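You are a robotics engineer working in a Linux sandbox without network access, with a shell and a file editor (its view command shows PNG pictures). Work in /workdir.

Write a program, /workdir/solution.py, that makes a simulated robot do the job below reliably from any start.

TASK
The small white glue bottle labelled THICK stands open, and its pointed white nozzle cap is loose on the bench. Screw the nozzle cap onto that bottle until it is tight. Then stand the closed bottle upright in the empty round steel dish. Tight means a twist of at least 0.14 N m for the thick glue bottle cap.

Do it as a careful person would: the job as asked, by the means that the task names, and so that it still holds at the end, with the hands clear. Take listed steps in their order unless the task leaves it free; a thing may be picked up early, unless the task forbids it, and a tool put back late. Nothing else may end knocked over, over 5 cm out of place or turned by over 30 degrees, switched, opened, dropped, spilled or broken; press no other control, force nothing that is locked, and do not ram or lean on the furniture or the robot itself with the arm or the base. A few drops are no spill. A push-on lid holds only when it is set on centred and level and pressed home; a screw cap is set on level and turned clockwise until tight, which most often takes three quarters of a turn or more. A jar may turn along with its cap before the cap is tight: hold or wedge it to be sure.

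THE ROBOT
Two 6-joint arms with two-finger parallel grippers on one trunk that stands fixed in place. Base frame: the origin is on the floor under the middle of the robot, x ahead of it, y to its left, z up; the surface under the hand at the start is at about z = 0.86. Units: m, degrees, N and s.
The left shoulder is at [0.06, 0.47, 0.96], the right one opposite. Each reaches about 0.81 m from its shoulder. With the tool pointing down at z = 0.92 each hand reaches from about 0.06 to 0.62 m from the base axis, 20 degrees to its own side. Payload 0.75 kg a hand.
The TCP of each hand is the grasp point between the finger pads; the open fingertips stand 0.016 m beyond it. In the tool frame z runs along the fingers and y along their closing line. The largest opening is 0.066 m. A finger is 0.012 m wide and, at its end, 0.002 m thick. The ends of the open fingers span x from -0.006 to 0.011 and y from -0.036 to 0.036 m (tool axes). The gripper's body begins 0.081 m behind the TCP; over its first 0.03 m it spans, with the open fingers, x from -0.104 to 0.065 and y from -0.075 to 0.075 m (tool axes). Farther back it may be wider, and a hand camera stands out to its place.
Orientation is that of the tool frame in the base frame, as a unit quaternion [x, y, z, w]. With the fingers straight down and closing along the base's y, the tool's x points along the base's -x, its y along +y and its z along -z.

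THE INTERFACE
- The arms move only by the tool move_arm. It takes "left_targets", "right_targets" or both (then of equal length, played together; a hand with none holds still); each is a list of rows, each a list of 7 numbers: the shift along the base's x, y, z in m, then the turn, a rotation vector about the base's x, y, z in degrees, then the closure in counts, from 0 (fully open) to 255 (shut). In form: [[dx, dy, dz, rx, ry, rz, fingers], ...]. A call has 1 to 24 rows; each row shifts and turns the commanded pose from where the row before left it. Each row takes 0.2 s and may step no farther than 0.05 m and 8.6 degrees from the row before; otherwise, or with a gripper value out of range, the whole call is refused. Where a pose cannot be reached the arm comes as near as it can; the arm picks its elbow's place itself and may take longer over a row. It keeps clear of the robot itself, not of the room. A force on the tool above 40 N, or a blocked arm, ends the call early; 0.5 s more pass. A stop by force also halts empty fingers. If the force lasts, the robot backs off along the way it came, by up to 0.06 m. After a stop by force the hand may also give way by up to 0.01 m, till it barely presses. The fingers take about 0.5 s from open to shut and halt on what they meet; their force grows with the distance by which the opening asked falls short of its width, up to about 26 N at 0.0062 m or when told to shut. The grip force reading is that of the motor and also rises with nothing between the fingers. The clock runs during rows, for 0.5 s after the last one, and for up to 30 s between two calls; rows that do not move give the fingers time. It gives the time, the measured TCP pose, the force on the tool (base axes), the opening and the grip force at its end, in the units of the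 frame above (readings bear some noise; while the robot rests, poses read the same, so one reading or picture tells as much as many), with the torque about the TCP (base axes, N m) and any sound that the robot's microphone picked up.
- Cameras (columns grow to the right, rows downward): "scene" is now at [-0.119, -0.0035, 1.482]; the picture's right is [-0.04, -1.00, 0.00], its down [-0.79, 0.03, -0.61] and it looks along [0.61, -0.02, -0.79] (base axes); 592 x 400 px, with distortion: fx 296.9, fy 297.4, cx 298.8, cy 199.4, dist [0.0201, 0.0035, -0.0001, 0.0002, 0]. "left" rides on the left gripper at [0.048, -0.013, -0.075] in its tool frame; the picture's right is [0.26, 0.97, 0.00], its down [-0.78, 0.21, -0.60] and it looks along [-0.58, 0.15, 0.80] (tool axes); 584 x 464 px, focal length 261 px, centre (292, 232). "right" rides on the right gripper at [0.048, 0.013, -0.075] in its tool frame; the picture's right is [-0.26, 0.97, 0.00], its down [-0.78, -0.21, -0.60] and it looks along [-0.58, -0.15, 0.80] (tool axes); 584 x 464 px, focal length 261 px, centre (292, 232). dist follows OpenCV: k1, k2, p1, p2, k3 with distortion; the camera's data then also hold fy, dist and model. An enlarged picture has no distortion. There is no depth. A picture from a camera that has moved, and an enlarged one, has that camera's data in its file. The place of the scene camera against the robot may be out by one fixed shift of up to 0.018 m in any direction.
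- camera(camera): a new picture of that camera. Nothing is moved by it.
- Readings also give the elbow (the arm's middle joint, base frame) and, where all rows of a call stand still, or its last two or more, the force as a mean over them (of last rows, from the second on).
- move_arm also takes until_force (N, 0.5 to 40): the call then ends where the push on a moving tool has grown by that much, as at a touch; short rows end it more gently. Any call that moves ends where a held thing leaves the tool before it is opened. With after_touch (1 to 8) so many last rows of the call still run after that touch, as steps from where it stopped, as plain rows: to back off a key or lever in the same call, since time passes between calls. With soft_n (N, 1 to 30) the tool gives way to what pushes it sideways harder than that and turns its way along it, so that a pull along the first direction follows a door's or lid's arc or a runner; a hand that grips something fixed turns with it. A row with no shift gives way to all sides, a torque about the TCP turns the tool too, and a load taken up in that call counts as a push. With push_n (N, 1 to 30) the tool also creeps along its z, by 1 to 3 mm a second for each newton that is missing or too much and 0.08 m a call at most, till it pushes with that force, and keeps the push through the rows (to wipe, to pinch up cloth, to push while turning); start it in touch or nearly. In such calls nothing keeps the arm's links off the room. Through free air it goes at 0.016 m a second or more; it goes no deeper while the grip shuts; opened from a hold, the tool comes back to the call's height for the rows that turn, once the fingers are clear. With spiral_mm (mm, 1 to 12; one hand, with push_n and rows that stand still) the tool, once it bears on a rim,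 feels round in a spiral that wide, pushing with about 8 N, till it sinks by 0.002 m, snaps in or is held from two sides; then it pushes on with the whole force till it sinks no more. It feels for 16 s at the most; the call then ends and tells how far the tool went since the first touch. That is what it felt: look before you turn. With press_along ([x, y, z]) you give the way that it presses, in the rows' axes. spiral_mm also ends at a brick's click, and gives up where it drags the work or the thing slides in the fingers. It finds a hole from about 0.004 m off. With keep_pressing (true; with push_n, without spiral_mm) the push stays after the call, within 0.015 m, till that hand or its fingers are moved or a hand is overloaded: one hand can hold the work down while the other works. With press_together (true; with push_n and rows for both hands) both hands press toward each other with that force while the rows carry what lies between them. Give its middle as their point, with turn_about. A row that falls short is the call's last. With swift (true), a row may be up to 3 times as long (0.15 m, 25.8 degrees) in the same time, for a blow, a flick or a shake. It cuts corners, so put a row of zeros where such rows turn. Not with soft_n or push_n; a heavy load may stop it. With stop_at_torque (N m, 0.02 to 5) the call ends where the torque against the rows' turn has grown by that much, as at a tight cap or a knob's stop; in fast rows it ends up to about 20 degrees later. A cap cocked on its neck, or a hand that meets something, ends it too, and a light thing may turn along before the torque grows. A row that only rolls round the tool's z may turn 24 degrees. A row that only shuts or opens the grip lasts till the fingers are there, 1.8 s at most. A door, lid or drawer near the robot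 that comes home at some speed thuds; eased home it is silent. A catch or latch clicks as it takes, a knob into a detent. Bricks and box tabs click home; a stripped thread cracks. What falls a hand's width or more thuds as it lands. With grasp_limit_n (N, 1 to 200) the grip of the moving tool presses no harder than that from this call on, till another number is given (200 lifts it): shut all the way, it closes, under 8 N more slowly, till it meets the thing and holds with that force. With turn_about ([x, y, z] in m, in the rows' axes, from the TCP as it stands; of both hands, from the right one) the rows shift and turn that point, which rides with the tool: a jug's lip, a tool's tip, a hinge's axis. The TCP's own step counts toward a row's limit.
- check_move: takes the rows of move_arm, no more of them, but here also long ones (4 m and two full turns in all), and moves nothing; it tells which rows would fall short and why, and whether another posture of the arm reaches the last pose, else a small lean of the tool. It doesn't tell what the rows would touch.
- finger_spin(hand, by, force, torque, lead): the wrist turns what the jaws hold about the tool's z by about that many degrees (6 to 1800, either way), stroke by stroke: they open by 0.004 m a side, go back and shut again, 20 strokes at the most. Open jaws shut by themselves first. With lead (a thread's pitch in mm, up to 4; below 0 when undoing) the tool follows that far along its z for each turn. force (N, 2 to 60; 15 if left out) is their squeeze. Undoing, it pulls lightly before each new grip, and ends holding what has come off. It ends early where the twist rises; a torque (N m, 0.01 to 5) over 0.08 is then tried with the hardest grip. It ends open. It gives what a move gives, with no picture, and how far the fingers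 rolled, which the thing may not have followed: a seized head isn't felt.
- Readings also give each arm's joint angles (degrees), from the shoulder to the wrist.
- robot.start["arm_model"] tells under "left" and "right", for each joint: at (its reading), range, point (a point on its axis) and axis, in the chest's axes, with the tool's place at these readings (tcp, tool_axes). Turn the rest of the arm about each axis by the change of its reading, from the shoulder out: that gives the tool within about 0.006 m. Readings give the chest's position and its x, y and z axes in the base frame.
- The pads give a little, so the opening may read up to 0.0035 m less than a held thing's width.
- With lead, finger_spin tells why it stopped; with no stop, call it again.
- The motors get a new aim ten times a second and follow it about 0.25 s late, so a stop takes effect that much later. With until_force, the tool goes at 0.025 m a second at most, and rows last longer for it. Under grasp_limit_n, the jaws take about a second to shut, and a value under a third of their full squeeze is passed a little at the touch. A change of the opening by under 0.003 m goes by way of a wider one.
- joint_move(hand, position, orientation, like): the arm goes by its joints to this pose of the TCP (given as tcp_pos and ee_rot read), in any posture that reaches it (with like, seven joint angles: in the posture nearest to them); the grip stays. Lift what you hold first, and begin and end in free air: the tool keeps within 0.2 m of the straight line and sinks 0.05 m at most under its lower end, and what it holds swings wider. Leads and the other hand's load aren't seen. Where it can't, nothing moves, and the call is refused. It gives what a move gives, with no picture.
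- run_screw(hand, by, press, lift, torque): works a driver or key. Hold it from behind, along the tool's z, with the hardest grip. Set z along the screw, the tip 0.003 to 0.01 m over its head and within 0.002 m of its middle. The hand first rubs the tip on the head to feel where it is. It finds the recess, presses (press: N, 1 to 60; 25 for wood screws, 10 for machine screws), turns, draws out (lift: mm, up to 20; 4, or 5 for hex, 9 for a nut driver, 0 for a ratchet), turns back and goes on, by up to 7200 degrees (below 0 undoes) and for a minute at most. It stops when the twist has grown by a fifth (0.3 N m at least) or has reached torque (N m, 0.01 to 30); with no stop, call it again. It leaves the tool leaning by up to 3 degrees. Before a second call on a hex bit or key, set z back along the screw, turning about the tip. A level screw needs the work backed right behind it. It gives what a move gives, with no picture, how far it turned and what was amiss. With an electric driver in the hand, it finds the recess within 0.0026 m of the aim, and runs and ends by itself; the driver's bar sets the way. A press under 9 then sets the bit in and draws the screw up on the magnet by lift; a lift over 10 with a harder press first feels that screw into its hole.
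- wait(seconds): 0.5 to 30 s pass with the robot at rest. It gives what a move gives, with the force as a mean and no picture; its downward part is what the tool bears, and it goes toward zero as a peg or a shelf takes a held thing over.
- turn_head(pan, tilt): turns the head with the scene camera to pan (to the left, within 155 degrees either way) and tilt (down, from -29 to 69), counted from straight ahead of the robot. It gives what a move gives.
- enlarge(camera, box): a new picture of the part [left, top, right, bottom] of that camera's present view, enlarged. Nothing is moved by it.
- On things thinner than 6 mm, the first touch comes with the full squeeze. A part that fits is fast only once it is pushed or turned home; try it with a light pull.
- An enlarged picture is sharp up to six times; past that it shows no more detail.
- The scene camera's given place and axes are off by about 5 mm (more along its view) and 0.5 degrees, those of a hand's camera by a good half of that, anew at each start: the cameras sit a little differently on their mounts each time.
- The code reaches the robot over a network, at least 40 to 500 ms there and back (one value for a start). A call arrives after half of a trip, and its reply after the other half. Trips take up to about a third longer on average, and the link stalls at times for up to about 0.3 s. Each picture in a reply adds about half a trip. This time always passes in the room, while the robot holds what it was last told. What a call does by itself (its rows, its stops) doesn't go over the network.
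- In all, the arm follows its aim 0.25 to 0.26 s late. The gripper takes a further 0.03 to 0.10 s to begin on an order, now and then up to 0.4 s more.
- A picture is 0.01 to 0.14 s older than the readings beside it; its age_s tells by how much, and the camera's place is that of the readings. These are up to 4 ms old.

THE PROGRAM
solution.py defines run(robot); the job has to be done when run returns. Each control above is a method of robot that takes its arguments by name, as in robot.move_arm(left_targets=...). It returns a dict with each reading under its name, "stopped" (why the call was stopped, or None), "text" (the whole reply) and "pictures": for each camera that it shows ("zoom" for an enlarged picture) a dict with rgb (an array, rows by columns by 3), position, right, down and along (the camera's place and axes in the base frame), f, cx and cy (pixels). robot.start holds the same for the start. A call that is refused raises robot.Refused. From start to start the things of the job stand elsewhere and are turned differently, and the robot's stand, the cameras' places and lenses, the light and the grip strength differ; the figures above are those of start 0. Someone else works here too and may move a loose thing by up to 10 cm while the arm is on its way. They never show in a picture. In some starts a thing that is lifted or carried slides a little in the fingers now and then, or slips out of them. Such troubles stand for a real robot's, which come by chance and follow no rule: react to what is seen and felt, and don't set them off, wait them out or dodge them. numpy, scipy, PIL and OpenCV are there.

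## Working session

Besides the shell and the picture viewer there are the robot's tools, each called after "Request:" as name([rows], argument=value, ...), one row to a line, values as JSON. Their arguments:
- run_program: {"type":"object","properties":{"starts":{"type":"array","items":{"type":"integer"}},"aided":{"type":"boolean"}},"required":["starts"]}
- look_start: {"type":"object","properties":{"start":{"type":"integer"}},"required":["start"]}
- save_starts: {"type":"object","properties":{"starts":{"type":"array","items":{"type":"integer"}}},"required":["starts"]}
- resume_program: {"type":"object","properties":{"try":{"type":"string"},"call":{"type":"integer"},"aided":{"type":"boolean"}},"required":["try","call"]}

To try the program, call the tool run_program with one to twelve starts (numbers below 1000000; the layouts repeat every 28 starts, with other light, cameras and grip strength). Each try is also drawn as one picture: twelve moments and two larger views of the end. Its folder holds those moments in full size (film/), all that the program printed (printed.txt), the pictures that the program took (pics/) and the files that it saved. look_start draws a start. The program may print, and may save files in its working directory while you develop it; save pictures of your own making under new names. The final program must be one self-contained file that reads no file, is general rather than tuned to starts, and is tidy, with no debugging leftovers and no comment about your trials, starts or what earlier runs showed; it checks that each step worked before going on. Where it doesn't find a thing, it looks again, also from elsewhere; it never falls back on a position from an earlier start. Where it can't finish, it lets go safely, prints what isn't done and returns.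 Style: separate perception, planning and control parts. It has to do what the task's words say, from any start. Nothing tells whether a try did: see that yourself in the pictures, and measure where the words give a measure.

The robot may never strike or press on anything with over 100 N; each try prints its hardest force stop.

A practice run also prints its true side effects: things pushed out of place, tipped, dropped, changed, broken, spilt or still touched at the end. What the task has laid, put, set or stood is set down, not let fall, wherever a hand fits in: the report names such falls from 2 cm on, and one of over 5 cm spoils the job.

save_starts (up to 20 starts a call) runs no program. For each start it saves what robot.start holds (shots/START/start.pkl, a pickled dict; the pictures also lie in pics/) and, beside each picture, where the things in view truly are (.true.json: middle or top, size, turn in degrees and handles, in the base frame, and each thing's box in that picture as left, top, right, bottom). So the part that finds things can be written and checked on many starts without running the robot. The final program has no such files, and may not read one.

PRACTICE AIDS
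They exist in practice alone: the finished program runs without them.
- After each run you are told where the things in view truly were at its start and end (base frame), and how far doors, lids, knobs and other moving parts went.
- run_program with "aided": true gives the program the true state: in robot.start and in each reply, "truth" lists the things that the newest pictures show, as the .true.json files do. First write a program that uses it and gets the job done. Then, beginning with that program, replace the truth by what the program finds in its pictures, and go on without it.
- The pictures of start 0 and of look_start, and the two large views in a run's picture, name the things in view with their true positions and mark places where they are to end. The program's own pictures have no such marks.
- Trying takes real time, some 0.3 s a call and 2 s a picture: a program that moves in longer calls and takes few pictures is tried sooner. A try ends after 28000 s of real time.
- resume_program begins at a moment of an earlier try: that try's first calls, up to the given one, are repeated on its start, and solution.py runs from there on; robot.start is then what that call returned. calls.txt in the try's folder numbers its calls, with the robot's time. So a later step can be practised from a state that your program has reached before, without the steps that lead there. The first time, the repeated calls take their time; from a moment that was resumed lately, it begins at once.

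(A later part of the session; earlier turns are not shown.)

```bash
cd /workdir && cat src/e_job.py; cat dev/dbg.py; cat dev/util.py
```

```text
# ======================================================================================
# Control: the steps of the job
# ======================================================================================

class Skills:
    """Moves that are guided by the cameras and checked."""

    def __init__(self, world, planner):
        self.world, self.planner = world, planner

    def travel(self, hand, position, axes):
        hand.follow(self.planner.route(hand, position, axes))

    def park(self, hand):
        """Take a hand out of the scene camera's view of the strip."""
        position = np.array([self.world.strip[0] + 0.03, hand.chain.shoulder[1], BENCH_Z + 0.19])
        if np.linalg.norm(hand.pose[0] - position) > 0.05:
            self.travel(hand, position, tool_axes(0, 90))
        if hand.model.finger_shift is None:
            hand.open(0.044)
            self.world.measure_fingers(hand, 0.044)

    def back_off(self, hand, distance):
        """Draw a hand back along its fingers, as far as it can go."""
        position, axes = hand.pose
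        for back in np.arange(distance, 0.01, -0.02):
            if comfort(hand.chain, hand.chain.posture(position - back * axes[:, 2], axes)) > 0:
                return hand.move(position - back * axes[:, 2], axes)

    def pick(self, name, stance):
        """Close in on a thing, looking again at each stage, and grip it."""
        hand, grip, thing = stance.hand, stance.grip, self.world.things[name]
        hand.open(grip.opening)
        self.travel(hand, *stance.tool_pose(thing.pose, grip.standoff))
        if self.world.has_moved(thing):
            raise Failure(f"the {name} has been moved")
        self.world.sight(hand, thing)
        for back in (0.065, 0.035):
            if self.planner.ease(stance, thing.pose) < 0.1:
                raise Failure(f"there is no room to grip the {name} this way")
            hand.move(*stance.tool_pose(thing.pose, back))
            self.world.sight(hand, thing)
        hand.move(*stance.tool_pose(thing.pose, 0.004))
        hand.home_in(grip.spot, thing.pose.at(grip.height))
        hand.shut(grip)
        hand.load = Load(thing.solid, thing.pose.within(*hand.pose), stance, hand.width)
        del self.world.things[name]

    def carry(self, hand, stance, goal, height):
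        """Bring the load to some height over a goal, and look how it sits in the fingers."""
        self.travel(hand, *hand.load.tool_pose(stance, Pose(goal.foot + height * UP, goal.axis)))
        self.world.sight_load(hand)

    def stance_at(self, hand, goal):
        """The best stance at a goal for the way in which a hand holds its load."""
        return self.planner.best_stance(hand, hand.load.stance.grip, hand.load.stance.slant, goal)

    def put(self, hand, goal):
        """Set the load down at a goal and let go."""
        stance = self.stance_at(hand, goal)
        self.carry(hand, stance, goal, 0.03)
        self.set_down(hand, stance, goal)

    def set_down(self, hand, stance, goal):
        load, grip = hand.load, stance.grip
        spot = load.pose.at(grip.height)
        hand.poise(*load.tool_pose(stance, goal), spot, 0.009)
        if hand.lower(spot, goal.at(grip.height), 0.0015) > 0.006:
            raise Failure(f"the {load.solid.name} does not come down to the bench")
        self.let_go(hand)

    def let_go(self, hand):
        load = hand.load
        self.world.things["cap" if load.solid is CAP else "bottle"] = Thing(load.solid, load.pose.out_of(*hand.pose))
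        hand.open(load.stance.grip.opening)
        self.back_off(hand, load.stance.grip.standoff)

    def put_in_dish(self, hand):
        """Stand the load in the middle of the dish."""
        dish = self.world.things["dish"]
        for _ in range(3):
            stance = self.stance_at(hand, dish_floor(dish))
            if stance.ease < self.planner.POSSIBLE:
                raise Failure(f"the dish is out of the {hand.side} hand's reach")
            self.carry(hand, stance, dish_floor(dish), 0.05)
            if not self.world.has_moved(dish):
                self.world.sight(hand, dish)
                hand.move(*hand.load.tool_pose(stance, Pose(dish_floor(dish).at(0.025), UP)))
                return self.set_down(hand, stance, dish_floor(dish))
        raise Failure("the dish keeps being moved")

    def _hover_over_neck(self, hand, bottle):
        """Bring the held cap over the bottle's neck, and measure both."""
        for _ in range(3):
            stance = self.planner.capping_stance(hand, bottle.spot)
            if stance.ease < 0.4:
                raise Failure("the bottle stands badly for setting the cap on")
            self.carry(hand, stance, Pose(bottle.pose.at(BOTTLE.height), UP), 0.025)
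            if not self.world.has_moved(bottle):
                self.world.sight(hand, bottle)
                return stance
        raise Failure("the bottle keeps being moved")

    def start_cap(self, hand):
        """Set the held cap on the bottle and turn it till the thread holds; the bottle becomes the load."""
        load, bottle = hand.load, self.world.things["bottle"]
        for _ in range(4):
            stance = self._hover_over_neck(hand, bottle)
            if angle_between(load.pose.axis, -UP) > 5 or np.hypot(*load.pose.at(0.007)[:2]) > 0.003:
                raise Failure("the cap sits askew in the fingers")
            hand.poise(*load.tool_pose(stance, Pose(bottle.pose.at(BOTTLE.height), UP)), load.pose.foot, 0.012)
            self.world.sight_load(hand)
            self.world.sight(hand, bottle)
            if not bottle.pose.upright:
                raise Failure("the bottle has fallen over")
            neck = bottle.pose.at(BOTTLE.height)
            hand.lower(load.pose.foot, neck, 0.004)
            hand.roll(50, push_n=6)
            if hand.point(load.pose.foot)[2] < neck[2] - 0.0025:
                hand.roll(100, push_n=6)
            if self._lift_bottle(hand, bottle):
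                return
        raise Failure("the cap does not catch the bottle's thread")

    def _lift_bottle(self, hand, bottle):
        """Lift the cap a little, and see whether the bottle comes along."""
        position, axes = hand.pose
        hand.move(position + 0.02 * UP, axes)
        cap = hand.load.pose.out_of(*hand.pose)
        body, _ = self.world.fit(hand, BODY, Pose(cap.at(-0.062), cap.axis), (0.02, 0.03))
        if (cap.foot - body.foot) @ cap.axis > BOTTLE.height:
            return False
        load = hand.load
        load.solid, load.pose = CLOSED, Pose(load.pose.at(-CAP_SEAT - 0.001), load.pose.axis)
        load.stance = replace(load.stance, grip=TOP_GRIP)
        del self.world.things["bottle"]
        return True

    def _hold_body(self, hold, body):
        """Grip the body of the bottle that the other hand holds in the air."""
        hand, grip = hold.hand, hold.grip
        hand.open(FULL_OPENING)
        self.travel(hand, *hold.tool_pose(body, grip.standoff))
        for back, spans in ((0.075, (0.04, 0.06)), (0.04, (0.015, 0.03)), (0.006, (0.01, 0.02))):
            body, _ = self.world.fit(hand, BODY, body, spans)
            hand.move(*hold.tool_pose(body, back))
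        body, _ = self.world.fit(hand, BODY, body, (0.006, 0.015))
        hand.home_in(grip.spot, body.at(grip.height), 0.0015)
        hand.shut(grip)

    def tighten(self, turner, holder):
        """Hold the body with one hand and turn the cap with the other till it is tight; gives the twist."""
        pose, turning, hold = self.planner.twisting_stances(turner, holder)
        self.carry(turner, turning, pose, 0.0)
        friction = []
        for _ in range(4):
            turner.roll(3)
            friction.append(turner.mean_twist(4))
        self._hold_body(hold, turner.load.pose.out_of(*turner.pose))
        twist = self._turn_cap(turner, np.mean(friction))
        holder.open(FULL_OPENING)
        self.back_off(holder, hold.grip.standoff)
        self.park(holder)
        return twist

    @staticmethod
    def _turn_cap(hand, friction):
        """Turn in small steps till the twist is well over what is asked, or grows no more."""
        twists = []
        while hand.q[5] < np.radians(165):
            hand.roll(5 if len(twists) < 2 else 3)
            if hand.twist - friction > 0.09 or len(twists) >= 2:
                twist = hand.mean_twist(6) - friction
                twists = twists + [twist] if twist > 0.07 else []
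                if twist > TWIST_AIM or len(twists) > 16:
                    return hand.mean_twist(16) - friction
        return 0.0


TWIST_ASKED, TWIST_AIM = 0.14, 0.21


def dish_floor(dish):
    return Pose(dish.pose.at(0.002), UP)


class Job:
    """Looks at the bench, does the next step that it calls for, and begins anew after any failure."""

    ROUNDS = 24

    def __init__(self, robot):
        self.hands = []
        self.hands += [Hand(robot, side, self.hands) for side in ("left", "right")]
        self.left, self.right = self.hands
        self.world = World(robot, self.hands)
        self.planner = Planner(self.world)
        self.skills = Skills(self.world, self.planner)
        self.tight = False

    def aim_head(self, pan):
        self.right.call("turn_head", pan=pan, tilt=50)
        self.world.read_scene()

    def survey(self):
        """Find the things with the scene camera; for what is missing, look from elsewhere."""
        world = self.world
        for hand in self.hands:
            self.skills.park(hand)
        world.things = {}
        middle = np.mean(world.strip)
        world.search([world.scene_view(on_bench([middle + 0.01, y]), 0.16) for y in (-0.34, 0.0, 0.34)], True)
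        for y in (-0.1, 0.1, -0.3, 0.3, -0.55, 0.55):
            if world.missing:
                hand, spot = self.left if y > 0 else self.right, on_bench([middle, y])
                axes = tool_axes(hand.bearing(spot) + np.sign(y) * 20, 90)
                self.skills.travel(hand, spot + 0.17 * UP + 0.09 * axes[:, 0], axes)
                world.search([world.hand_view(hand, spot, 0.3)[0]], False)
                self.skills.park(hand)
        if world.missing:
            raise Failure("not found: the " + " and the ".join(world.missing))

    def shift(self, name, goals):
        """Take a thing to the first of some goals that a hand can manage."""
        plan = self.planner.transfer(self.hands, self.world.things[name], goals)
        if plan is None:
            return False
        stance, goal = plan
        self.skills.pick(name, stance)
        self.skills.put(stance.hand, goal)
        return True

    def bring_to_right_hand(self, name):
        """Stand a thing where the right hand can work on it from above."""
        thing, planner = self.world.things[name], self.planner
        spots = planner.working_spots(self.right, thing)
        if not (self.shift(name, (Pose(spot, UP) for spot in spots))
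                or not thing.pose.upright and self.shift(name, planner.erectable_poses(self.hands, thing, spots))):
            raise Failure(f"no hand can move the {name}")

    def close_bottle(self):
        """Put the cap on if it is still loose on the bench, and screw it tight."""
        right, skills, things = self.right, self.skills, self.world.things
        bottle = things["bottle"]
        if not bottle.pose.upright or self.planner.capping_stance(right, bottle.spot).ease < 0.6:
            return self.bring_to_right_hand("bottle")
        name, grip = ("bottle", replace(TOP_GRIP, standoff=0.05)) if self.world.closed else ("cap", CAP_GRIP)
        stance = self.planner.best_stance(right, grip, 90, things[name].pose)
        if not things[name].pose.upright or stance.ease < 0.35:
            return self.bring_to_right_hand(name)
        skills.pick(name, stance)
        if name == "cap":
            skills.start_cap(right)
        twist = skills.tighten(right, self.left)
        print(f"The cap is turned to a twist of {twist:.2f} N m.")
        self.tight = twist > TWIST_ASKED + 0.025
        if self.tight and skills.stance_at(right, dish_floor(things["dish"])).ease > 0.45:
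            skills.put_in_dish(right)
        else:
            self.put_aside(right, things["dish"].spot if self.tight else right.pose[0])

    def put_aside(self, hand, near):
        """Set a hand's load down on the free spot nearest to a point."""
        for spot in sorted(self.planner.free_spots(), key=lambda spot: level_distance(spot, near)):
            goal = resting(hand.load.solid, spot, UP)
            if self.skills.stance_at(hand, goal).ease > 0.6:
                return self.skills.put(hand, goal)
        raise Failure(f"there is no place to set the {hand.load.solid.name} down")

    def deliver(self):
        """Bring the closed bottle to the dish, or at least nearer to it."""
        bottle, dish = self.world.things["bottle"], self.world.things["dish"]
        plan = self.planner.transfer(self.hands, bottle, [dish_floor(dish)])
        if plan is not None:
            self.skills.pick("bottle", plan[0])
            return self.skills.put_in_dish(plan[0].hand)
        spots = sorted(self.planner.free_spots(bottle), key=lambda spot: level_distance(spot, dish.spot))
        if not self.shift("bottle", (Pose(spot, UP) for spot in spots)):
            self.bring_to_right_hand("bottle")

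    def recover(self):
        """After a failure: set down what is still held, and draw the hands back."""
        for hand in sorted(self.hands, key=lambda hand: hand.holding):
            try:
                if hand.holding:
                    self.put_aside(hand, hand.pose[0])
                elif hand.pose[0][2] < BENCH_Z + 0.15:
                    hand.open(min(max(hand.width + 0.02, 0.045), FULL_OPENING))
                    self.skills.back_off(hand, 0.08)
                hand.load = None
                self.skills.park(hand)
            except Failure as failure:
                print(f"While clearing up: {failure}.")

    @property
    def delivered(self):
        bottle, dish = self.world.things["bottle"], self.world.things["dish"]
        return bottle.pose.upright and level_distance(bottle.spot, dish.spot) < 0.017

    def run(self):
        self.aim_head(0)
        for _ in range(self.ROUNDS):
            try:
                if any(hand.holding for hand in self.hands):
                    raise Failure("a hand is not free")
                self.survey()
                self.tight = self.tight and self.world.closed
                if not self.tight:
                    self.close_bottle()
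                elif not self.delivered:
                    self.deliver()
                else:
                    print("Done: the bottle is closed tight and stands in the dish.")
                    return
            except Failure as failure:
                print(f"Beginning anew: {failure}.")
                self.recover()
        print("Not done: " + ("the bottle is not in the dish." if self.tight else
                              "the cap is not tight and the bottle is not in the dish."))


def run(robot):
    Job(robot).run()
"""dev wrapper: runs core.Job with tracing"""
import sys,time,pickle,traceback; sys.path.insert(0,'/workdir/dev')
from util import *
import core
LOG=open('log.txt','w')
def log(*a): print(*a,file=LOG,flush=True)
def instrument(robot,job,drawing=True):
    t0=time.time()
    def tag(): return f"[{robot.n} t{robot.last.get('time') or ''}]"
    def wrap(cls,name,fmt=None):
        f=getattr(cls,name)
        def g(*a,**k):
            try: r=f(*a,**k)
            except Failure as e: log(tag(),name,'FAIL',e); raise
            if fmt: 
                s=fmt(r,*a,**k)
                if s: log(tag(),name,s)
            return r
        setattr(cls,name,staticmethod(g) if isinstance(cls.__dict__.get(name),staticmethod) else g)
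    def tr(solid):
        t=robot.truth.get({'cap':CAPN,'dish':DISHN}.get(solid.name,BOT)); return t
    def err(solid,pose):
        t=tr(solid)
        if not t: return ''
        h=0.058 if solid in(CLOSED,BODY) else solid.height
        return f"err {(pose.at(h/2)-t['centre'])*1000} truetilt {t['tilt']}"
    fp=core.fit_pose
    def fit_pose(view,solid,guess,span,depth,**k):
        pose,q=fp(view,solid,guess,span,depth,**k)
        if drawing: draw(view,[(solid,pose)],f'{robot.n}_{solid.name[:3]}')
        log(tag(),f'  fit {solid.name} span {span} q {q:.2f} share {visible_edges(view,solid,pose)[2]:.2f} shift {(pose.at(solid.anchor)-guess.at(solid.anchor))*1000} dtilt {angle_between(pose.axis,guess.axis):.1f}',err(solid,pose)); return pose,q
    core.fit_pose=fit_pose
    ff=core.fit_fingertips
    def fft(*a): r=ff(*a); log(tag(),'fingers',r[0]*1000,'%.2f'%r[1]); return r
    core.fit_fingertips=fft
    wrap(World,'_best_find',lambda r,w,v,s,u: f"{s[0].name} up={u} "+(f"{r.solid.name} {r.match:.2f} {r.spot[:2]*1000} {r.axis} {err(r.solid,resting(r.solid,r.spot,r.axis))}" if r else 'None'))
    wrap(World,'sight',lambda r,w,h,t: f"mark {t.mark} cost {w.calibration.cost:.0f} off {np.degrees(h.model.offsets)} {err(t.solid,t.pose)}")
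    wrap(World,'sight_load',lambda r,w,h,*a: f"foot {h.load.pose.foot*1000} axis {h.load.pose.axis} w {h.width*1000:.1f}")
    wrap(Planner,'transfer',lambda r,*a: r and f"{r[0].hand.side} slant {r[0].slant} ease {r[0].ease:.2f} goal {r[1].foot} {r[1].axis}")
    wrap(Planner,'twisting_stances',lambda r,*a: f"{r[0].at(0.068)} {r[0].axis}")
    wrap(Skills,'travel',lambda r,s,h,p,A: f"{h.side} to {p*1000} miss {(h.pose[0]-p)*1000} q {np.degrees(h.q).round()}")
    wrap(Skills,'pick',lambda r,s,n,st: f"{n} slant {st.slant} ease {st.ease:.2f} w {st.hand.width*1000:.1f} foot {st.hand.load.pose.foot*1000}")
    wrap(Hand,'home_in',lambda r,h,s,t,*a: f"{(t-h.point(s))*1000}")
    wrap(Hand,'lower',lambda r,h,s,t,b: f"{(h.point(s)-t)*1000} tilt {h.load.pose.out_of(*h.pose).tilt:.1f} F {robot.last.get(h.side+'_force')}")
    wrap(Hand,'roll',lambda r,h,d,**k: abs(d)>20 and f"{d} tcp {h.pose[0]*1000} twist {h.twist:.2f}")
    wrap(Hand,'mean_twist',lambda r,h,c: f"{r:.3f} q6 {np.degrees(h.q[5]):.0f}")
    wrap(Hand,'shut',lambda r,h,g: f"{h.side} w {h.width*1000:.1f} f {robot.last.get(h.side+'_grasp_force')}")
    wrap(Skills,'_lift_bottle',lambda r,*a: str(r))
    call=Hand.call
    def c(h,control,**k):
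        try: call(h,control,**k)
        finally:
            e=extra(robot.last)
            if 'sound' in e or 'stop' in e: log(tag(),'   !!',e[:300])
    Hand.call=c
    sv=Job.survey
    def survey(j):
        for h in j.hands: j.skills.park(h)
        snap(robot,j,f'state_{robot.n}.pkl'); log(tag(),'--- survey'); sv(j)
    Job.survey=survey
def snap(robot,job,name):
    w=job.world; w.robot=None
    for h in job.hands: h.robot=None
    pickle.dump(job,open(name,'wb')); w.robot=robot
    for h in job.hands: h.robot=robot
def main(robot,state=None,**k):
    robot=Spy(robot); t=time.time()
    if state:
        job=pickle.load(open(state,'rb')); job.world.robot=robot
        for h in job.hands: h.robot=robot
        job.hands[0].call('wait',seconds=0.5)
    else: job=Job(robot)
    instrument(robot,job,**k)
    job.run()
    print('calls',robot.n,'real %.0f s'%(time.time()-t),'cpu %.0f'%time.process_time())
def restore(robot,state,**k):
    robot=Spy(robot); job=pickle.load(open(state,'rb')); job.world.robot=robot
    for h in job.hands: h.robot=robot
    job.hands[0].call('wait',seconds=0.5); instrument(robot,job,**k); return robot,job
import sys,pickle
sys.path.insert(0,'/workdir/dev')
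from core import *
import core
np.set_printoptions(precision=2,suppress=True,linewidth=200)
BOT,CAPN,DISHN='thick glue bottle','thick glue bottle cap','steel screw dish'
class Spy:
    def __init__(s,robot): s._r=robot; s.start=robot.start; s.Refused=robot.Refused; s.truth={}; s.last=robot.start; s.n=0; s._t(robot.start)
    def _t(s,r):
        for t in r.get('truth') or []: s.truth[t['name']]=t
    def __getattr__(s,k):
        if k.startswith('_'): raise AttributeError(k)
        def f(**kw):
            r=getattr(s._r,k)(**kw); s._t(r); s.last=r; s.n+=1; return r
        return f
    def T(s,n): t=s.truth[n]; return f"{t['centre']} yaw {t['yaw']} tilt {t['tilt']} z {t['foot_top_z']}"
    def foot(s,n): return on_bench(s.truth[n]['centre'])
def extra(r):
    return ' | '.join(l for l in r['text'].split('\n') if not l.startswith(('left_','right_','chest','head','time','left joints','right joints')))
NV=[0]
def draw(view,items,name=None):
    im=cv2.resize((255*(view.image[...,::-1]/255.)**0.7).astype(np.uint8),None,fx=1.5,fy=1.5,interpolation=cv2.INTER_CUBIC)
    for solid,pose in items:
        P,T,_=visible_edges(view,solid,pose)
        if len(P)<3: continue
        uv,n=view.normals(P,T); off,w=view.nearest_edges(uv,n,3)
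        for p,r,ww in zip(uv,off,w): cv2.circle(im,tuple(((p+.5)*1.5-.5).round().astype(int)),1,(0,255,0) if abs(r)<1.2 and ww>.2 else (0,0,255),-1)
    NV[0]+=1; cv2.imwrite(f'v{NV[0]:02d}_{name}.jpg',im)
def sight(cal,H,solid,guess,mark,span=0.015,name=''):
    v=H.view(guess+UP*solid.height/2,solid.height*0.5+span)
    pose,q=fit_pose(v,solid,Pose(guess,UP),span,min(span,0.02)); draw(v,[(solid,pose)],solid.name)
    c0=cal.cost
    m=cal.add(H.model,H.q_seen,solid,pose.within(v.eye,v.axes),mark) if q>0.5 else None
    print(H.robot.n,'sight',H.side,solid.name,'q %.2f'%q,(pose.foot-guess)*1000,np.degrees(pose.axis[:2]),'mark',m,'dcost %.1f'%(cal.cost-c0))
    return m
def fingers(cal,H):
    H.set_opening(0.045,rest=4); p,R=H.pose
    pic=H.picture(p+R@[0.004,0,0.008],0.033); sh,q=fit_fingertips(View(pic,H.model.seat,H.model.seat_axes),FULL_OPENING*(1-H.closure/255))
    print('fingers',H.side,sh*1000,q); H.model.finger_shift=sh; cal.solve()
def settle(H,p,R,tol=0.0007,ztol=0.002,tries=8,point=np.zeros(3),verbose=True):
    for i in range(tries):
        p1,R1=H.pose; e=(p+R@point)-(p1+R1@point)
        if verbose: print('   settle',i,e*1000,np.degrees(turn_vector(R@R1.T)))
        if np.hypot(*e[:2])<tol and abs(e[2])<ztol: return True
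        H.move(p,R)
    return False
def held(H,solid,guess,span=0.006,name='held'):
    g=guess.out_of(*H.pose); v=H.view(g.at(solid.height/2),solid.height*0.5+span)
    pose,q=fit_pose(v,solid,g,span,span); draw(v,[(solid,pose)],name)
    t=pose.within(*H.chain.forward(H.q_seen+H.model.offsets)[:2])
    print(H.robot.n,name,'q %.2f'%q,'foot',t.foot*1000,'axis',np.degrees(t.axis[:2]),'width %.1f'%(H.width*1000)); return t
def save(name,cal,hands,**kw):
    st=[(h.model,h.slack,h.closure) for h in hands]; pickle.dump((cal,st,kw,hands[0].robot.start['pictures']),open(name,'wb'))
def load(robot,name):
    cal,st,kw,pics=pickle.load(open(name,'rb')); robot=Spy(robot); hands=[]
    robot.start=dict(robot.start); robot.start['pictures']=pics
    for side,(m,s,c) in zip(('left','right'),st):
        h=Hand.__new__(Hand); h.robot,h.side,h.hands,h.model,h.chain,h.slack,h.closure=robot,side,hands,m,m.chain,s,c; hands.append(h)
    hands[0].call('wait',seconds=0.5)
    return robot,cal,hands[0],hands[1],kw
def show(robot,R,tag,cam=True):
    p,A=R.pose
    s=f"{tag} n{robot.n} t{robot.last.get('time')} tcp {p*1000} q6 {np.degrees(R.q[5]):.0f} F {R.force} Mz {R.moment@R.chain.forward(R.q)[1][:,2]:.3f} w {R.width*1000:.1f} | {extra(robot.last)}"
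    if cam: robot.camera(camera=R.side)
    print(s); print('     cap',robot.T(CAPN),' bot',robot.T(BOT))
def both(H,t,b,name='both'):
    v=H.view(b+UP*0.055,0.05); P,A,_=H.chain.forward(H.q_seen+H.model.offsets)
    c,qc=refine_pose(v,CAP,t.out_of(P,A),tilt_sd=0.003)
    a=np.linspace(0,6.28,24)[:,None]; F=frame_about(c.axis,np.array([1.,0,0])); ring=0.009*(np.cos(a)*F[:,0]+np.sin(a)*F[:,1])
    draw(v,[(CAP,c)],name+'c')
    v.screens.append(ConvexHull(np.vstack([c.at(0)+ring,c.at(0.015)+ring])).equations)
    bb,qb=fit_pose(v,BOTTLE,Pose(b,UP),0.005,0.004); draw(v,[(BOTTLE,bb)],name+'b')
    t2=c.within(P,A)
    print('   cap-neck',(c.foot-bb.at(0.0575))*1000,'tilts',np.degrees(c.axis[:2]),np.degrees(bb.axis[:2]),'q %.2f %.2f'%(qc,qb),'inhand',t2.foot*1000,'b moved',(bb.foot-b)*1000)
    return t2,bb
```

```bash
cd /workdir && ls runs/026* && cat runs/026_start16/printed.txt && tail -25 runs/026_start16/calls.txt | cut -c1-260; ls runs/026_start16/pics runs/026_start16/film
```

```text
calls.txt
film
film.png
log.txt
pics
printed.txt
solution.py
wait -0.04/-0.0 -0.04/-0.0 -0.04/-0.0 -0.07/-0.0 0.03/-0.0 -0.02/-0.0
1deg 0.11/-0.2 0.02/-0.3 0.10/0.2 0.09/-0.1 -0.01/-0.4 0.11/0.1 0.01/-0.3 0.13/0.3 0.08/-0.3 0.09/0.1 0.01/-0.3 0.17/0.2
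a 0.17/0.2 turned 11.8 61.0 108.0 w 16.3
   the right arm was stopped: stopped in row 23 (right hand): the held thing left the tool; the commanded pose is now the measured one
fast -0.05/0.0 turned 116.6 23.0 103.0 w 0.0
slow -0.00/0.5 turned 160.1 24.0 103.0 w 0.0
slow 0.15/1.3 turned 203.3 24.0 104.0 w 0.0
step 0.24/1.5 turned 206.1 24.0 104.0 w 0.0
step 0.21/1.2 turned 209.4 24.0 104.0 w 0.0
step 0.03/1.1 turned 212.5 24.0 104.0 w 0.0
step 0.07/1.4 turned 215.2 24.0 105.0 w 0.0
step 0.09/1.3 turned 218.3 25.0 105.0 w 0.0
step 0.03/1.0 turned 221.6 25.0 106.0 w 0.0
step 0.12/1.3 turned 224.3 25.0 107.0 w 0.0
step 0.22/1.5 turned 227.0 25.0 107.0 w 0.0
step -0.00/1.0 turned 230.6 26.0 108.0 w 0.0
step 0.03/0.8 turned 233.7 26.0 109.0 w 0.0
141 177.2 s camera
142 183.6 s move_arm
143 183.6 s camera
144 192.4 s move_arm
145 192.5 s camera
146 193.3 s move_arm
147 193.4 s camera
148 194.2 s move_arm
149 194.3 s camera
150 195.3 s move_arm
151 195.3 s camera
152 196.1 s move_arm
153 196.2 s camera
154 197.0 s move_arm
155 197.1 s camera
156 197.9 s move_arm
157 197.9 s camera
158 198.8 s move_arm
159 198.8 s camera
160 199.6 s move_arm
161 199.7 s camera
162 200.5 s move_arm
163 200.6 s camera
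164 201.4 s move_arm
165 201.4 s camera
runs/026_start16/film:
00_17s.png
01_31s.png
02_51s.png
03_62s.png
04_73s.png
05_84s.png
06_100s.png
07_116s.png
08_130s.png
09_146s.png
10_177s.png
11_202s.png

runs/026_start16/pics:
166_left.json
166_left.png
169_left.json
169_left.png
171_left.json
171_left.png
174_left.json
174_left.png
176_left.json
176_left.png
178_left.json
178_left.png
180_left.json
180_left.png
182_left.json
182_left.png
184_left.json
184_left.png
186_left.json
186_left.png
188_left.json
188_left.png
190_left.json
190_left.png
192_left.json
192_left.png
194_left.json
194_left.png
```

```bash
cd /workdir && cat dev/mont.py; python3 dev/mont.py /tmp/m.png 2 1 runs/026_start16/pics/166_left.png runs/026_start16/pics/169_left.png runs/026_start16/film/10_177s.png runs/026_start16/film/11_202s.png; cat runs/024*/printed.txt | head -50; cat runs/023_start16/log.txt | cut -c1-200 | sed -n 1,200p
```

```text
import sys
from PIL import Image, ImageDraw
def mont(files,out,cols=3,scale=1.0,crop=None):
    ims=[Image.open(f).convert('RGB') for f in files]
    if crop: ims=[i.crop(crop) for i in ims]
    ims=[i.resize((int(i.width*scale),int(i.height*scale)),Image.LANCZOS) for i in ims]
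    w=max(i.width for i in ims);h=max(i.height for i in ims)
    rows=(len(ims)+cols-1)//cols
    W=Image.new('RGB',(w*min(cols,len(ims)),h*rows))
    for k,(i,f) in enumerate(zip(ims,files)):
        d=ImageDraw.Draw(i); d.text((3,3),'/'.join(f.replace('/pics','').split('/')[-2:]),fill=(255,255,0))
        W.paste(i,((k%cols)*w,(k//cols)*h))
    W.save(out)
if __name__=='__main__':
    mont(sys.argv[4:],sys.argv[1],int(sys.argv[2]),float(sys.argv[3]))
pick [ 0.64  0.34 17.06]
Traceback (most recent call last):
  File "solution.py", line 9, in run
    w.sight_load(R); w.sight(R,bottle); R.call('wait',seconds=0.5); snap(robot,job,'hover.pkl'); print('hover at',9+robot.n)
                     ~~~~~~~^^^^^^^^^^
  File "/workdir/dev/dbg.py", line 13, in g
    try: r=f(*a,**k)
           ~^^^^^^^^
  File "/workdir/dev/core.py", line 796, in sight
    thing.pose, q = self.fit(hand, thing.solid, thing.pose, spans)
                    ~~~~~~~~^^^^^^^^^^^^^^^^^^^^^^^^^^^^^^^^^^^^^^
  File "/workdir/dev/core.py", line 791, in fit
    raise Failure(f"the {hand.side} camera does not show the {solid.name} where it should be")
core.Failure: the right camera does not show the bottle where it should be
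[4 t7.8] travel left to [ 247.   470.1 1050. ] miss [-1.2  3.3  7.1] q [ -2. -33. 121.   1.  92.  -2.]
[6 t] fingers [-2.24  1.26  0.48] 1.00
[7 t14.8] travel right to [ 247.  -469.9 1050. ] miss [-1.5  0.6  6.4] q [ -1. -34. 121.   1.  92.  -1.]
[9 t] fingers [-0.99  4.68 -2.19] 0.85
[9 t] --- survey
[12 t] _best_find dish up=True dish 0.95 [324.62  67.49] [0. 0. 1.] err [ 9.62 -0.51  0.75] truetilt 0
[12 t] _best_find bottle up=True bottle 0.68 [414.27 -77.97] [0. 0. 1.] err [13.27 -2.97 -0.25] truetilt 0
[12 t] _best_find cap up=True cap 0.82 [ 361.03 -134.45] [0. 0. 1.] err [11.03 -4.45  0.32] truetilt 0
[14 t31.5] travel right to [ 361.38 -134.1   958.  ] miss [  0.12  -4.9  -10.7 ] q [48. 21. 83. -0. 78.  3.]
[15 t] _best_find cap up=True cap 0.84 [ 361.13 -133.98] [0. 0. 1.] err [11.13 -3.98  0.32] truetilt 0
[16 t]   fit cap span 0.05 q 0.96 shift [-3.38 10.02 -0.04] dtilt 5.0 err [7.1  5.63 0.26] truetilt 0
[16 t] sight mark 4 cost 10 off [-1.59  0.11  0.2   4.07  2.29  0.85] err [-4.5   1.71  0.17] truetilt 0
[18 t]   fit cap span 0.015 q 0.97 shift [-0.48  0.39 -0.38] dtilt 0.3 err [-5.02  2.1  -0.21] truetilt 0
[18 t] sight mark 4 cost 11 off [-1.62  0.04  0.27  4.16  2.47 -0.42] err [-5.76  1.1   0.16] truetilt 0
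[20 t]   fit cap span 0.015 q 0.94 shift [-0.25  0.24 -0.86] dtilt 0.1 err [-6.02  1.35 -0.7 ] truetilt 0
[20 t] sight mark 4 cost 14 off [-1.64 -0.03  0.27  4.2   2.56 -0.46] err [-6.06  1.04  0.32] truetilt 0
[22 t38.7] home_in [ 0.45 -0.06 -0.64]
[23 t41.1] shut right w 16.3 f 24.1
[23 t41.1] pick cap slant 90 ease 1.00 w 16.3 foot [ 0.16  0.02 17.78]
[24 t45.4] travel right to [397.65 -73.55 960.28] miss [ 4.19  0.01 -3.82] q [ 50.  38.  53.  -3.  88. -90.]
[25 t]   fit cap span 0.006 q 0.80 shift [-0.96  0.57 -0.97] dtilt 0.6 err [-6.09  1.03 -0.97] truetilt 2
[25 t] sight_load foot [-1.17 -0.2  18.71] axis [-0.02  0.   -1.  ] w 16.3
[26 t] _best_find bottle up=True bottle 0.66 [396.78 -74.61] [0. 0. 1.] err [-4.22  0.39 -0.25] truetilt 0
[27 t]   fit bottle span 0.015 q 0.96 shift [-2.92 -0.36  0.47] dtilt 0.3 err [-6.38  1.04  0.22] truetilt 0
[27 t] sight mark 3 cost 15 off [-1.69  0.07  0.2   4.1   2.42 -0.51] err [-5.11  0.97 -0.59] truetilt 0
[29 t]   fit cap span 0.006 q 0.86 shift [ 0.23 -1.3   0.15] dtilt 0.4 err [-4.79  1.04 -1.04] truetilt 1
[29 t] sight_load foot [-0.94 -0.16 18.38] axis [-0.01  0.   -1.  ] w 16.3
[30 t]   fit bottle span 0.015 q 0.89 shift [ 0.16 -0.1  -0.  ] dtilt 0.0 err [-4.96  0.87 -0.59] truetilt 0
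[30 t] sight mark 3 cost 15 off [-1.68  0.07  0.2   4.1   2.4  -0.56] err [-5.03  0.97 -0.63] truetilt 0
[41 t59.6] lower [ 0.49 -0.11 -0.44] tilt 1.1 F [14.6, 20.0, 7.8]
[42 t61.8] roll 50 tcp [396.69 -75.37 935.14] twist 0.04
[44 t]   fit body span 0.02 q 0.94 shift [ 1.98  3.75 -8.39] dtilt 0.4 err [-5.09  1.23 -0.18] truetilt 0
[44 t] _lift_bottle False
[45 t66.4] travel right to [396.77 -74.87 960.49] miss [ -1.44   0.85 -12.32] q [ 51.  36.  57.  -3.  86. -90.]
[46 t]   fit cap span 0.006 q 0.77 shift [ 0.37 -1.13 -0.28] dtilt 0.9 err [-4.99  0.64 -1.15] truetilt 2
[46 t] sight_load foot [-0.97 -0.3  18.2 ] axis [ 0.    0.01 -1.  ] w 16.3
[47 t] _best_find bottle up=True bottle 0.59 [398.18 -73.63] [0. 0. 1.] err [-5.82  0.37 -0.25] truetilt 0
[48 t]   fit bottle span 0.015 q 0.87 shift [ 2.73  1.19 -0.18] dtilt 0.0 err [-5.29  1.17 -0.8 ] truetilt 0
[48 t] sight mark 5 cost 15 off [-1.68  0.05  0.22  4.09  2.41 -0.54] err [-5.34  1.06 -0.56] truetilt 0
[50 t]   fit cap span 0.006 q 0.81 shift [ 0.14 -0.34 -0.75] dtilt 1.0 err [-5.32  1.54 -1.12] truetilt 1
[50 t] sight_load foot [-1.22 -0.26 18.73] axis [-0.01  0.   -1.  ] w 16.3
[51 t]   fit bottle span 0.015 q 0.92 shift [0.13 0.18 0.28] dtilt 0.1 err [-5.21  1.22 -0.29] truetilt 0
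[51 t] sight mark 5 cost 16 off [-1.69  0.08  0.21  4.11  2.39 -0.68] err [-5.19  1.26 -0.68] truetilt 0
[63 t81.7] lower [-0.12  0.3  -0.64] tilt 1.6 F [14.0, 18.4, 9.6]
[64 t83.8] roll 50 tcp [401.16 -71.66 934.95] twist 0.07
[67 t]   fit body span 0.02 q 0.92 shift [ -0.46  -2.96 -10.34] dtilt 1.9 err [-4.47  0.97 -0.45] truetilt 0
[67 t] _lift_bottle False
[68 t89.3] travel right to [399.78 -73.84 960.78] miss [  1.96  -2.   -11.87] q [ 50.  36.  57.  -3.  85. -90.]
[69 t]   fit cap span 0.006 q 0.80 shift [ 0.84 -1.32  0.27] dtilt 1.1 err [-4.29  0.85 -1.21] truetilt 1
[69 t] sight_load foot [-1.   -0.29 18.22] axis [ 0.01  0.01 -1.  ] w 16.0
[70 t] _best_find bottle up=True bottle 0.69 [403.27 -72.81] [0. 0. 1.] err [-4.73  1.19 -0.25] truetilt 0
[71 t]   fit bottle span 0.015 q 0.86 shift [4.79 0.03 0.13] dtilt 0.1 err [-4.42  1.3  -0.55] truetilt 0
[71 t] sight mark 6 cost 16 off [-1.69  0.09  0.2   4.1   2.38 -0.68] err [-4.37  1.33 -0.72] truetilt 0
[73 t]   fit cap span 0.006 q 0.85 shift [ 0.32 -0.89 -0.26] dtilt 0.9 err [-4.46  1.11 -1.74] truetilt 1
[73 t] sight_load foot [-0.98 -0.06 18.37] axis [-0.01 -0.   -1.  ] w 16.0
[74 t]   fit bottle span 0.015 q 0.89 shift [-0.08  0.01  0.12] dtilt 0.1 err [-4.46  1.35 -0.59] truetilt 0
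[74 t] sight mark 6 cost 16 off [-1.69  0.09  0.2   4.1   2.37 -0.7 ] err [-4.37  1.36 -0.75] truetilt 0
[84 t102.7] lower [-0.11  0.19 -4.76] tilt 1.1 F [5.6, 6.5, 6.1]
[85 t104.8] roll 50 tcp [405.93 -72.81 928.98] twist 0.03
[86 t108.2] roll 100 tcp [406.66 -72.29 927.61] twist 0.03
[89 t]   fit body span 0.02 q 0.90 shift [-0.35 -0.7  10.94] dtilt 0.7 err [-4.34  0.7  -1.25] truetilt 1
[89 t] _lift_bottle True
[89 t] twisting_stances [0.34 0.03 0.96] [-0.2  -0.54  0.82]
[91 t119.5] travel right to [343.29  29.89 966.06] miss [ 1.77 -0.04 -1.33] q [  60.   25.   78.    4.   44. -152.]
[92 t]   fit closed bottle span 0.006 q 0.80 shift [ 0.54 -1.28  1.67] dtilt 0.7 err [-4.07  0.71  1.12] truetilt 32
[92 t] sight_load foot [ 0.58 -0.19 66.95] axis [-0.02  0.   -1.  ] w 16.5
[96 t124.0] mean_twist -0.037 q6 -149
[100 t128.1] mean_twist 0.103 q6 -147
[104 t132.3] mean_twist -0.020 q6 -144
[108 t136.4] mean_twist -0.006 q6 -141
[110 t143.2] travel left to [352.25 142.33 978.43] miss [ 1.15 -0.83 -8.93] q [  28.    7.  119.   76.   52. -123.]
[111 t]   fit body span 0.04 q 0.85 shift [ -8.43  -4.89 -10.99] dtilt 1.7 err [-13.02  -3.88  -9.08] truetilt 31
[113 t]   fit body span 0.015 q 0.82 shift [ 1.38 -1.3   1.83] dtilt 0.2 err [-10.63  -5.18  -7.25] truetilt 31
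[115 t]   fit body span 0.01 q 0.71 shift [1.19 0.89 0.96] dtilt 1.1 err [-9.45 -4.27 -6.28] truetilt 31
[117 t]   fit body span 0.006 q 0.74 shift [ 1.25 -0.55  0.62] dtilt 0.4 err [-8.19 -4.83 -4.67] truetilt 31
[118 t151.0] home_in [ 0.17 -0.78 -1.17]
[119 t153.6] shut left w 26.2 f 24.0
[127 t161.8] mean_twist 0.137 q6 -125
[133 t168.2] mean_twist 0.141 q6 -120
[139 t174.5] mean_twist -0.029 q6 -117
[145 t181.0] mean_twist 0.072 q6 -112
[154 t190.2] mean_twist 0.106 q6 -91
[164 t200.4] mean_twist 0.089 q6 -65
[170 t206.7] mean_twist -0.041 q6 -61
[182 t218.9] mean_twist 0.082 q6 -25
[188 t225.2] mean_twist 0.246 q6 -20
[203 t241.2] mean_twist 0.214 q6 -20
[207 t251.9] travel left to [ 233.39  470.1  1050.  ] miss [ 0.41 -0.7   8.6 ] q [  1. -36. 122.  -1.  93.   1.]
[208 t255.0] travel right to [313.01 -40.5  956.95] miss [ 2.01  1.1  12.33] q [61. 28. 66. -5. 81.  1.]
[209 t]   fit closed bottle span 0.006 q 0.95 shift [ 1.14  0.19 -0.96] dtilt 2.1 err [-3.37  1.93 -0.6 ] truetilt 3
[209 t] sight_load foot [-2.13  0.27 67.97] axis [ 0.02 -0.01 -1.  ] w 16.4
[218 t264.6] lower [ 0.52  1.01 -1.08] tilt 1.1 F [7.2, 16.0, 18.8]
[223 t276.7] travel right to [ 233.39 -469.9  1050.  ] miss [-1.75  0.84 16.85] q [  2. -37. 121.  -4.  91.   1.]
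[223 t276.7] --- survey
[226 t] _best_find dish up=True dish 0.95 [309.62  68.71] [0. 0. 1.] err [-5.38  0.71  0.75] truetilt 0
[226 t] _best_find bottle up=True closed bottle 0.73 [313.23 -41.24] [0. 0. 1.] err [-4.77  0.76  0.  ] truetilt 0
[226 t] transfer left slant 75 ease 1.00 goal [0.31 0.07 0.86] [0. 0. 1.]
[229 t289.2] travel left to [301.71 -21.28 994.49] miss [  4.09  -2.82 -12.19] q [64. 31. 61. -1. 74.  4.]
[230 t] _best_find closed bottle up=True None
[231 t]   fit closed bottle span 0.05 q 0.98 shift [11.53  3.66 -3.16] dtilt 3.0 err [ 7.2   5.14 -3.13] truetilt 0
[231 t] sight mark 8 cost 19 off [-0.22 -0.14 -0.05  2.32 -1.3   0.78] err [ 1.73 -5.26 -0.33] truetilt 0
[233 t]   fit closed bottle span 0.015 q 0.96 shift [-0.14 -0.25  0.23] dtilt 0.1 err [ 1.62 -5.53 -0.09] truetilt 0
[233 t] sight mark 8 cost 19 off [-0.39 -0.12 -0.05  2.72 -1.25 -0.63] err [ 1.56 -5.31 -0.37] truetilt 0
[235 t]   fit closed bottle span 0.015 q 0.97 shift [-0.01 -0.06 -0.07] dtilt 0.0 err [ 1.55 -5.36 -0.44] truetilt 0
[235 t] sight mark 8 cost 19 off [-0.4  -0.13 -0.04  2.74 -1.27 -0.7 ] err [ 1.59 -5.35 -0.35] truetilt 0
[238 t298.6] home_in [0.17 0.7  0.05]
[239 t301.8] shut left w 29.2 f 14.3
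[239 t301.8] pick bottle slant 75 ease 1.00 w 29.2 foot [12.7  -0.34 33.52]
[240 t305.3] travel left to [316.91  61.72 947.37] miss [  2.27   0.84 -15.7 ] q [58. 19. 91. -2. 58. -2.]
[241 t]   fit closed bottle span 0.006 q 0.89 shift [0.27 0.04 0.13] dtilt 0.2 err [ 2.54 -5.7   0.19] truetilt 2
[241 t] sight_load foot [13.33  0.25 32.92] axis [-0.28  0.   -0.96] w 29.2
[242 t] _best_find dish up=True dish 0.64 [314.22  64.13] [0. 0. 1.] err [-0.78 -3.87  0.75] truetilt 0
[243 t]   fit dish span 0.015 q 0.54 shift [ 1.6  -2.32 -2.74] dtilt 3.3 err [ 1.53 -6.25 -2.33] truetilt 0
[243 t] sight mark 7 cost 59 off [-0.46  0.18 -0.45  2.72 -1.19 -0.84] err [ 2.53 -6.31 -0.41] truetilt 0
[253 t318.0] lower [ 0.52 -1.53  2.27] tilt 1.7 F [7.5, -13.1, 16.0]
[258 t329.9] travel left to [ 239.96  470.1  1050.  ] miss [ 0.89 -2.85 12.32] q [  2. -35. 121.  -3.  94.   2.]
[258 t329.9] --- survey
[261 t] _best_find dish up=True dish 0.92 [316.3   62.85] [0. 0. 1.] err [ 1.3  -5.15  0.75] truetilt 0
[261 t] _best_find bottle up=True closed bottle 0.70 [318.62  61.26] [0. 0. 1.] err [ 4.62 -4.74 -4.  ] truetilt 0
```

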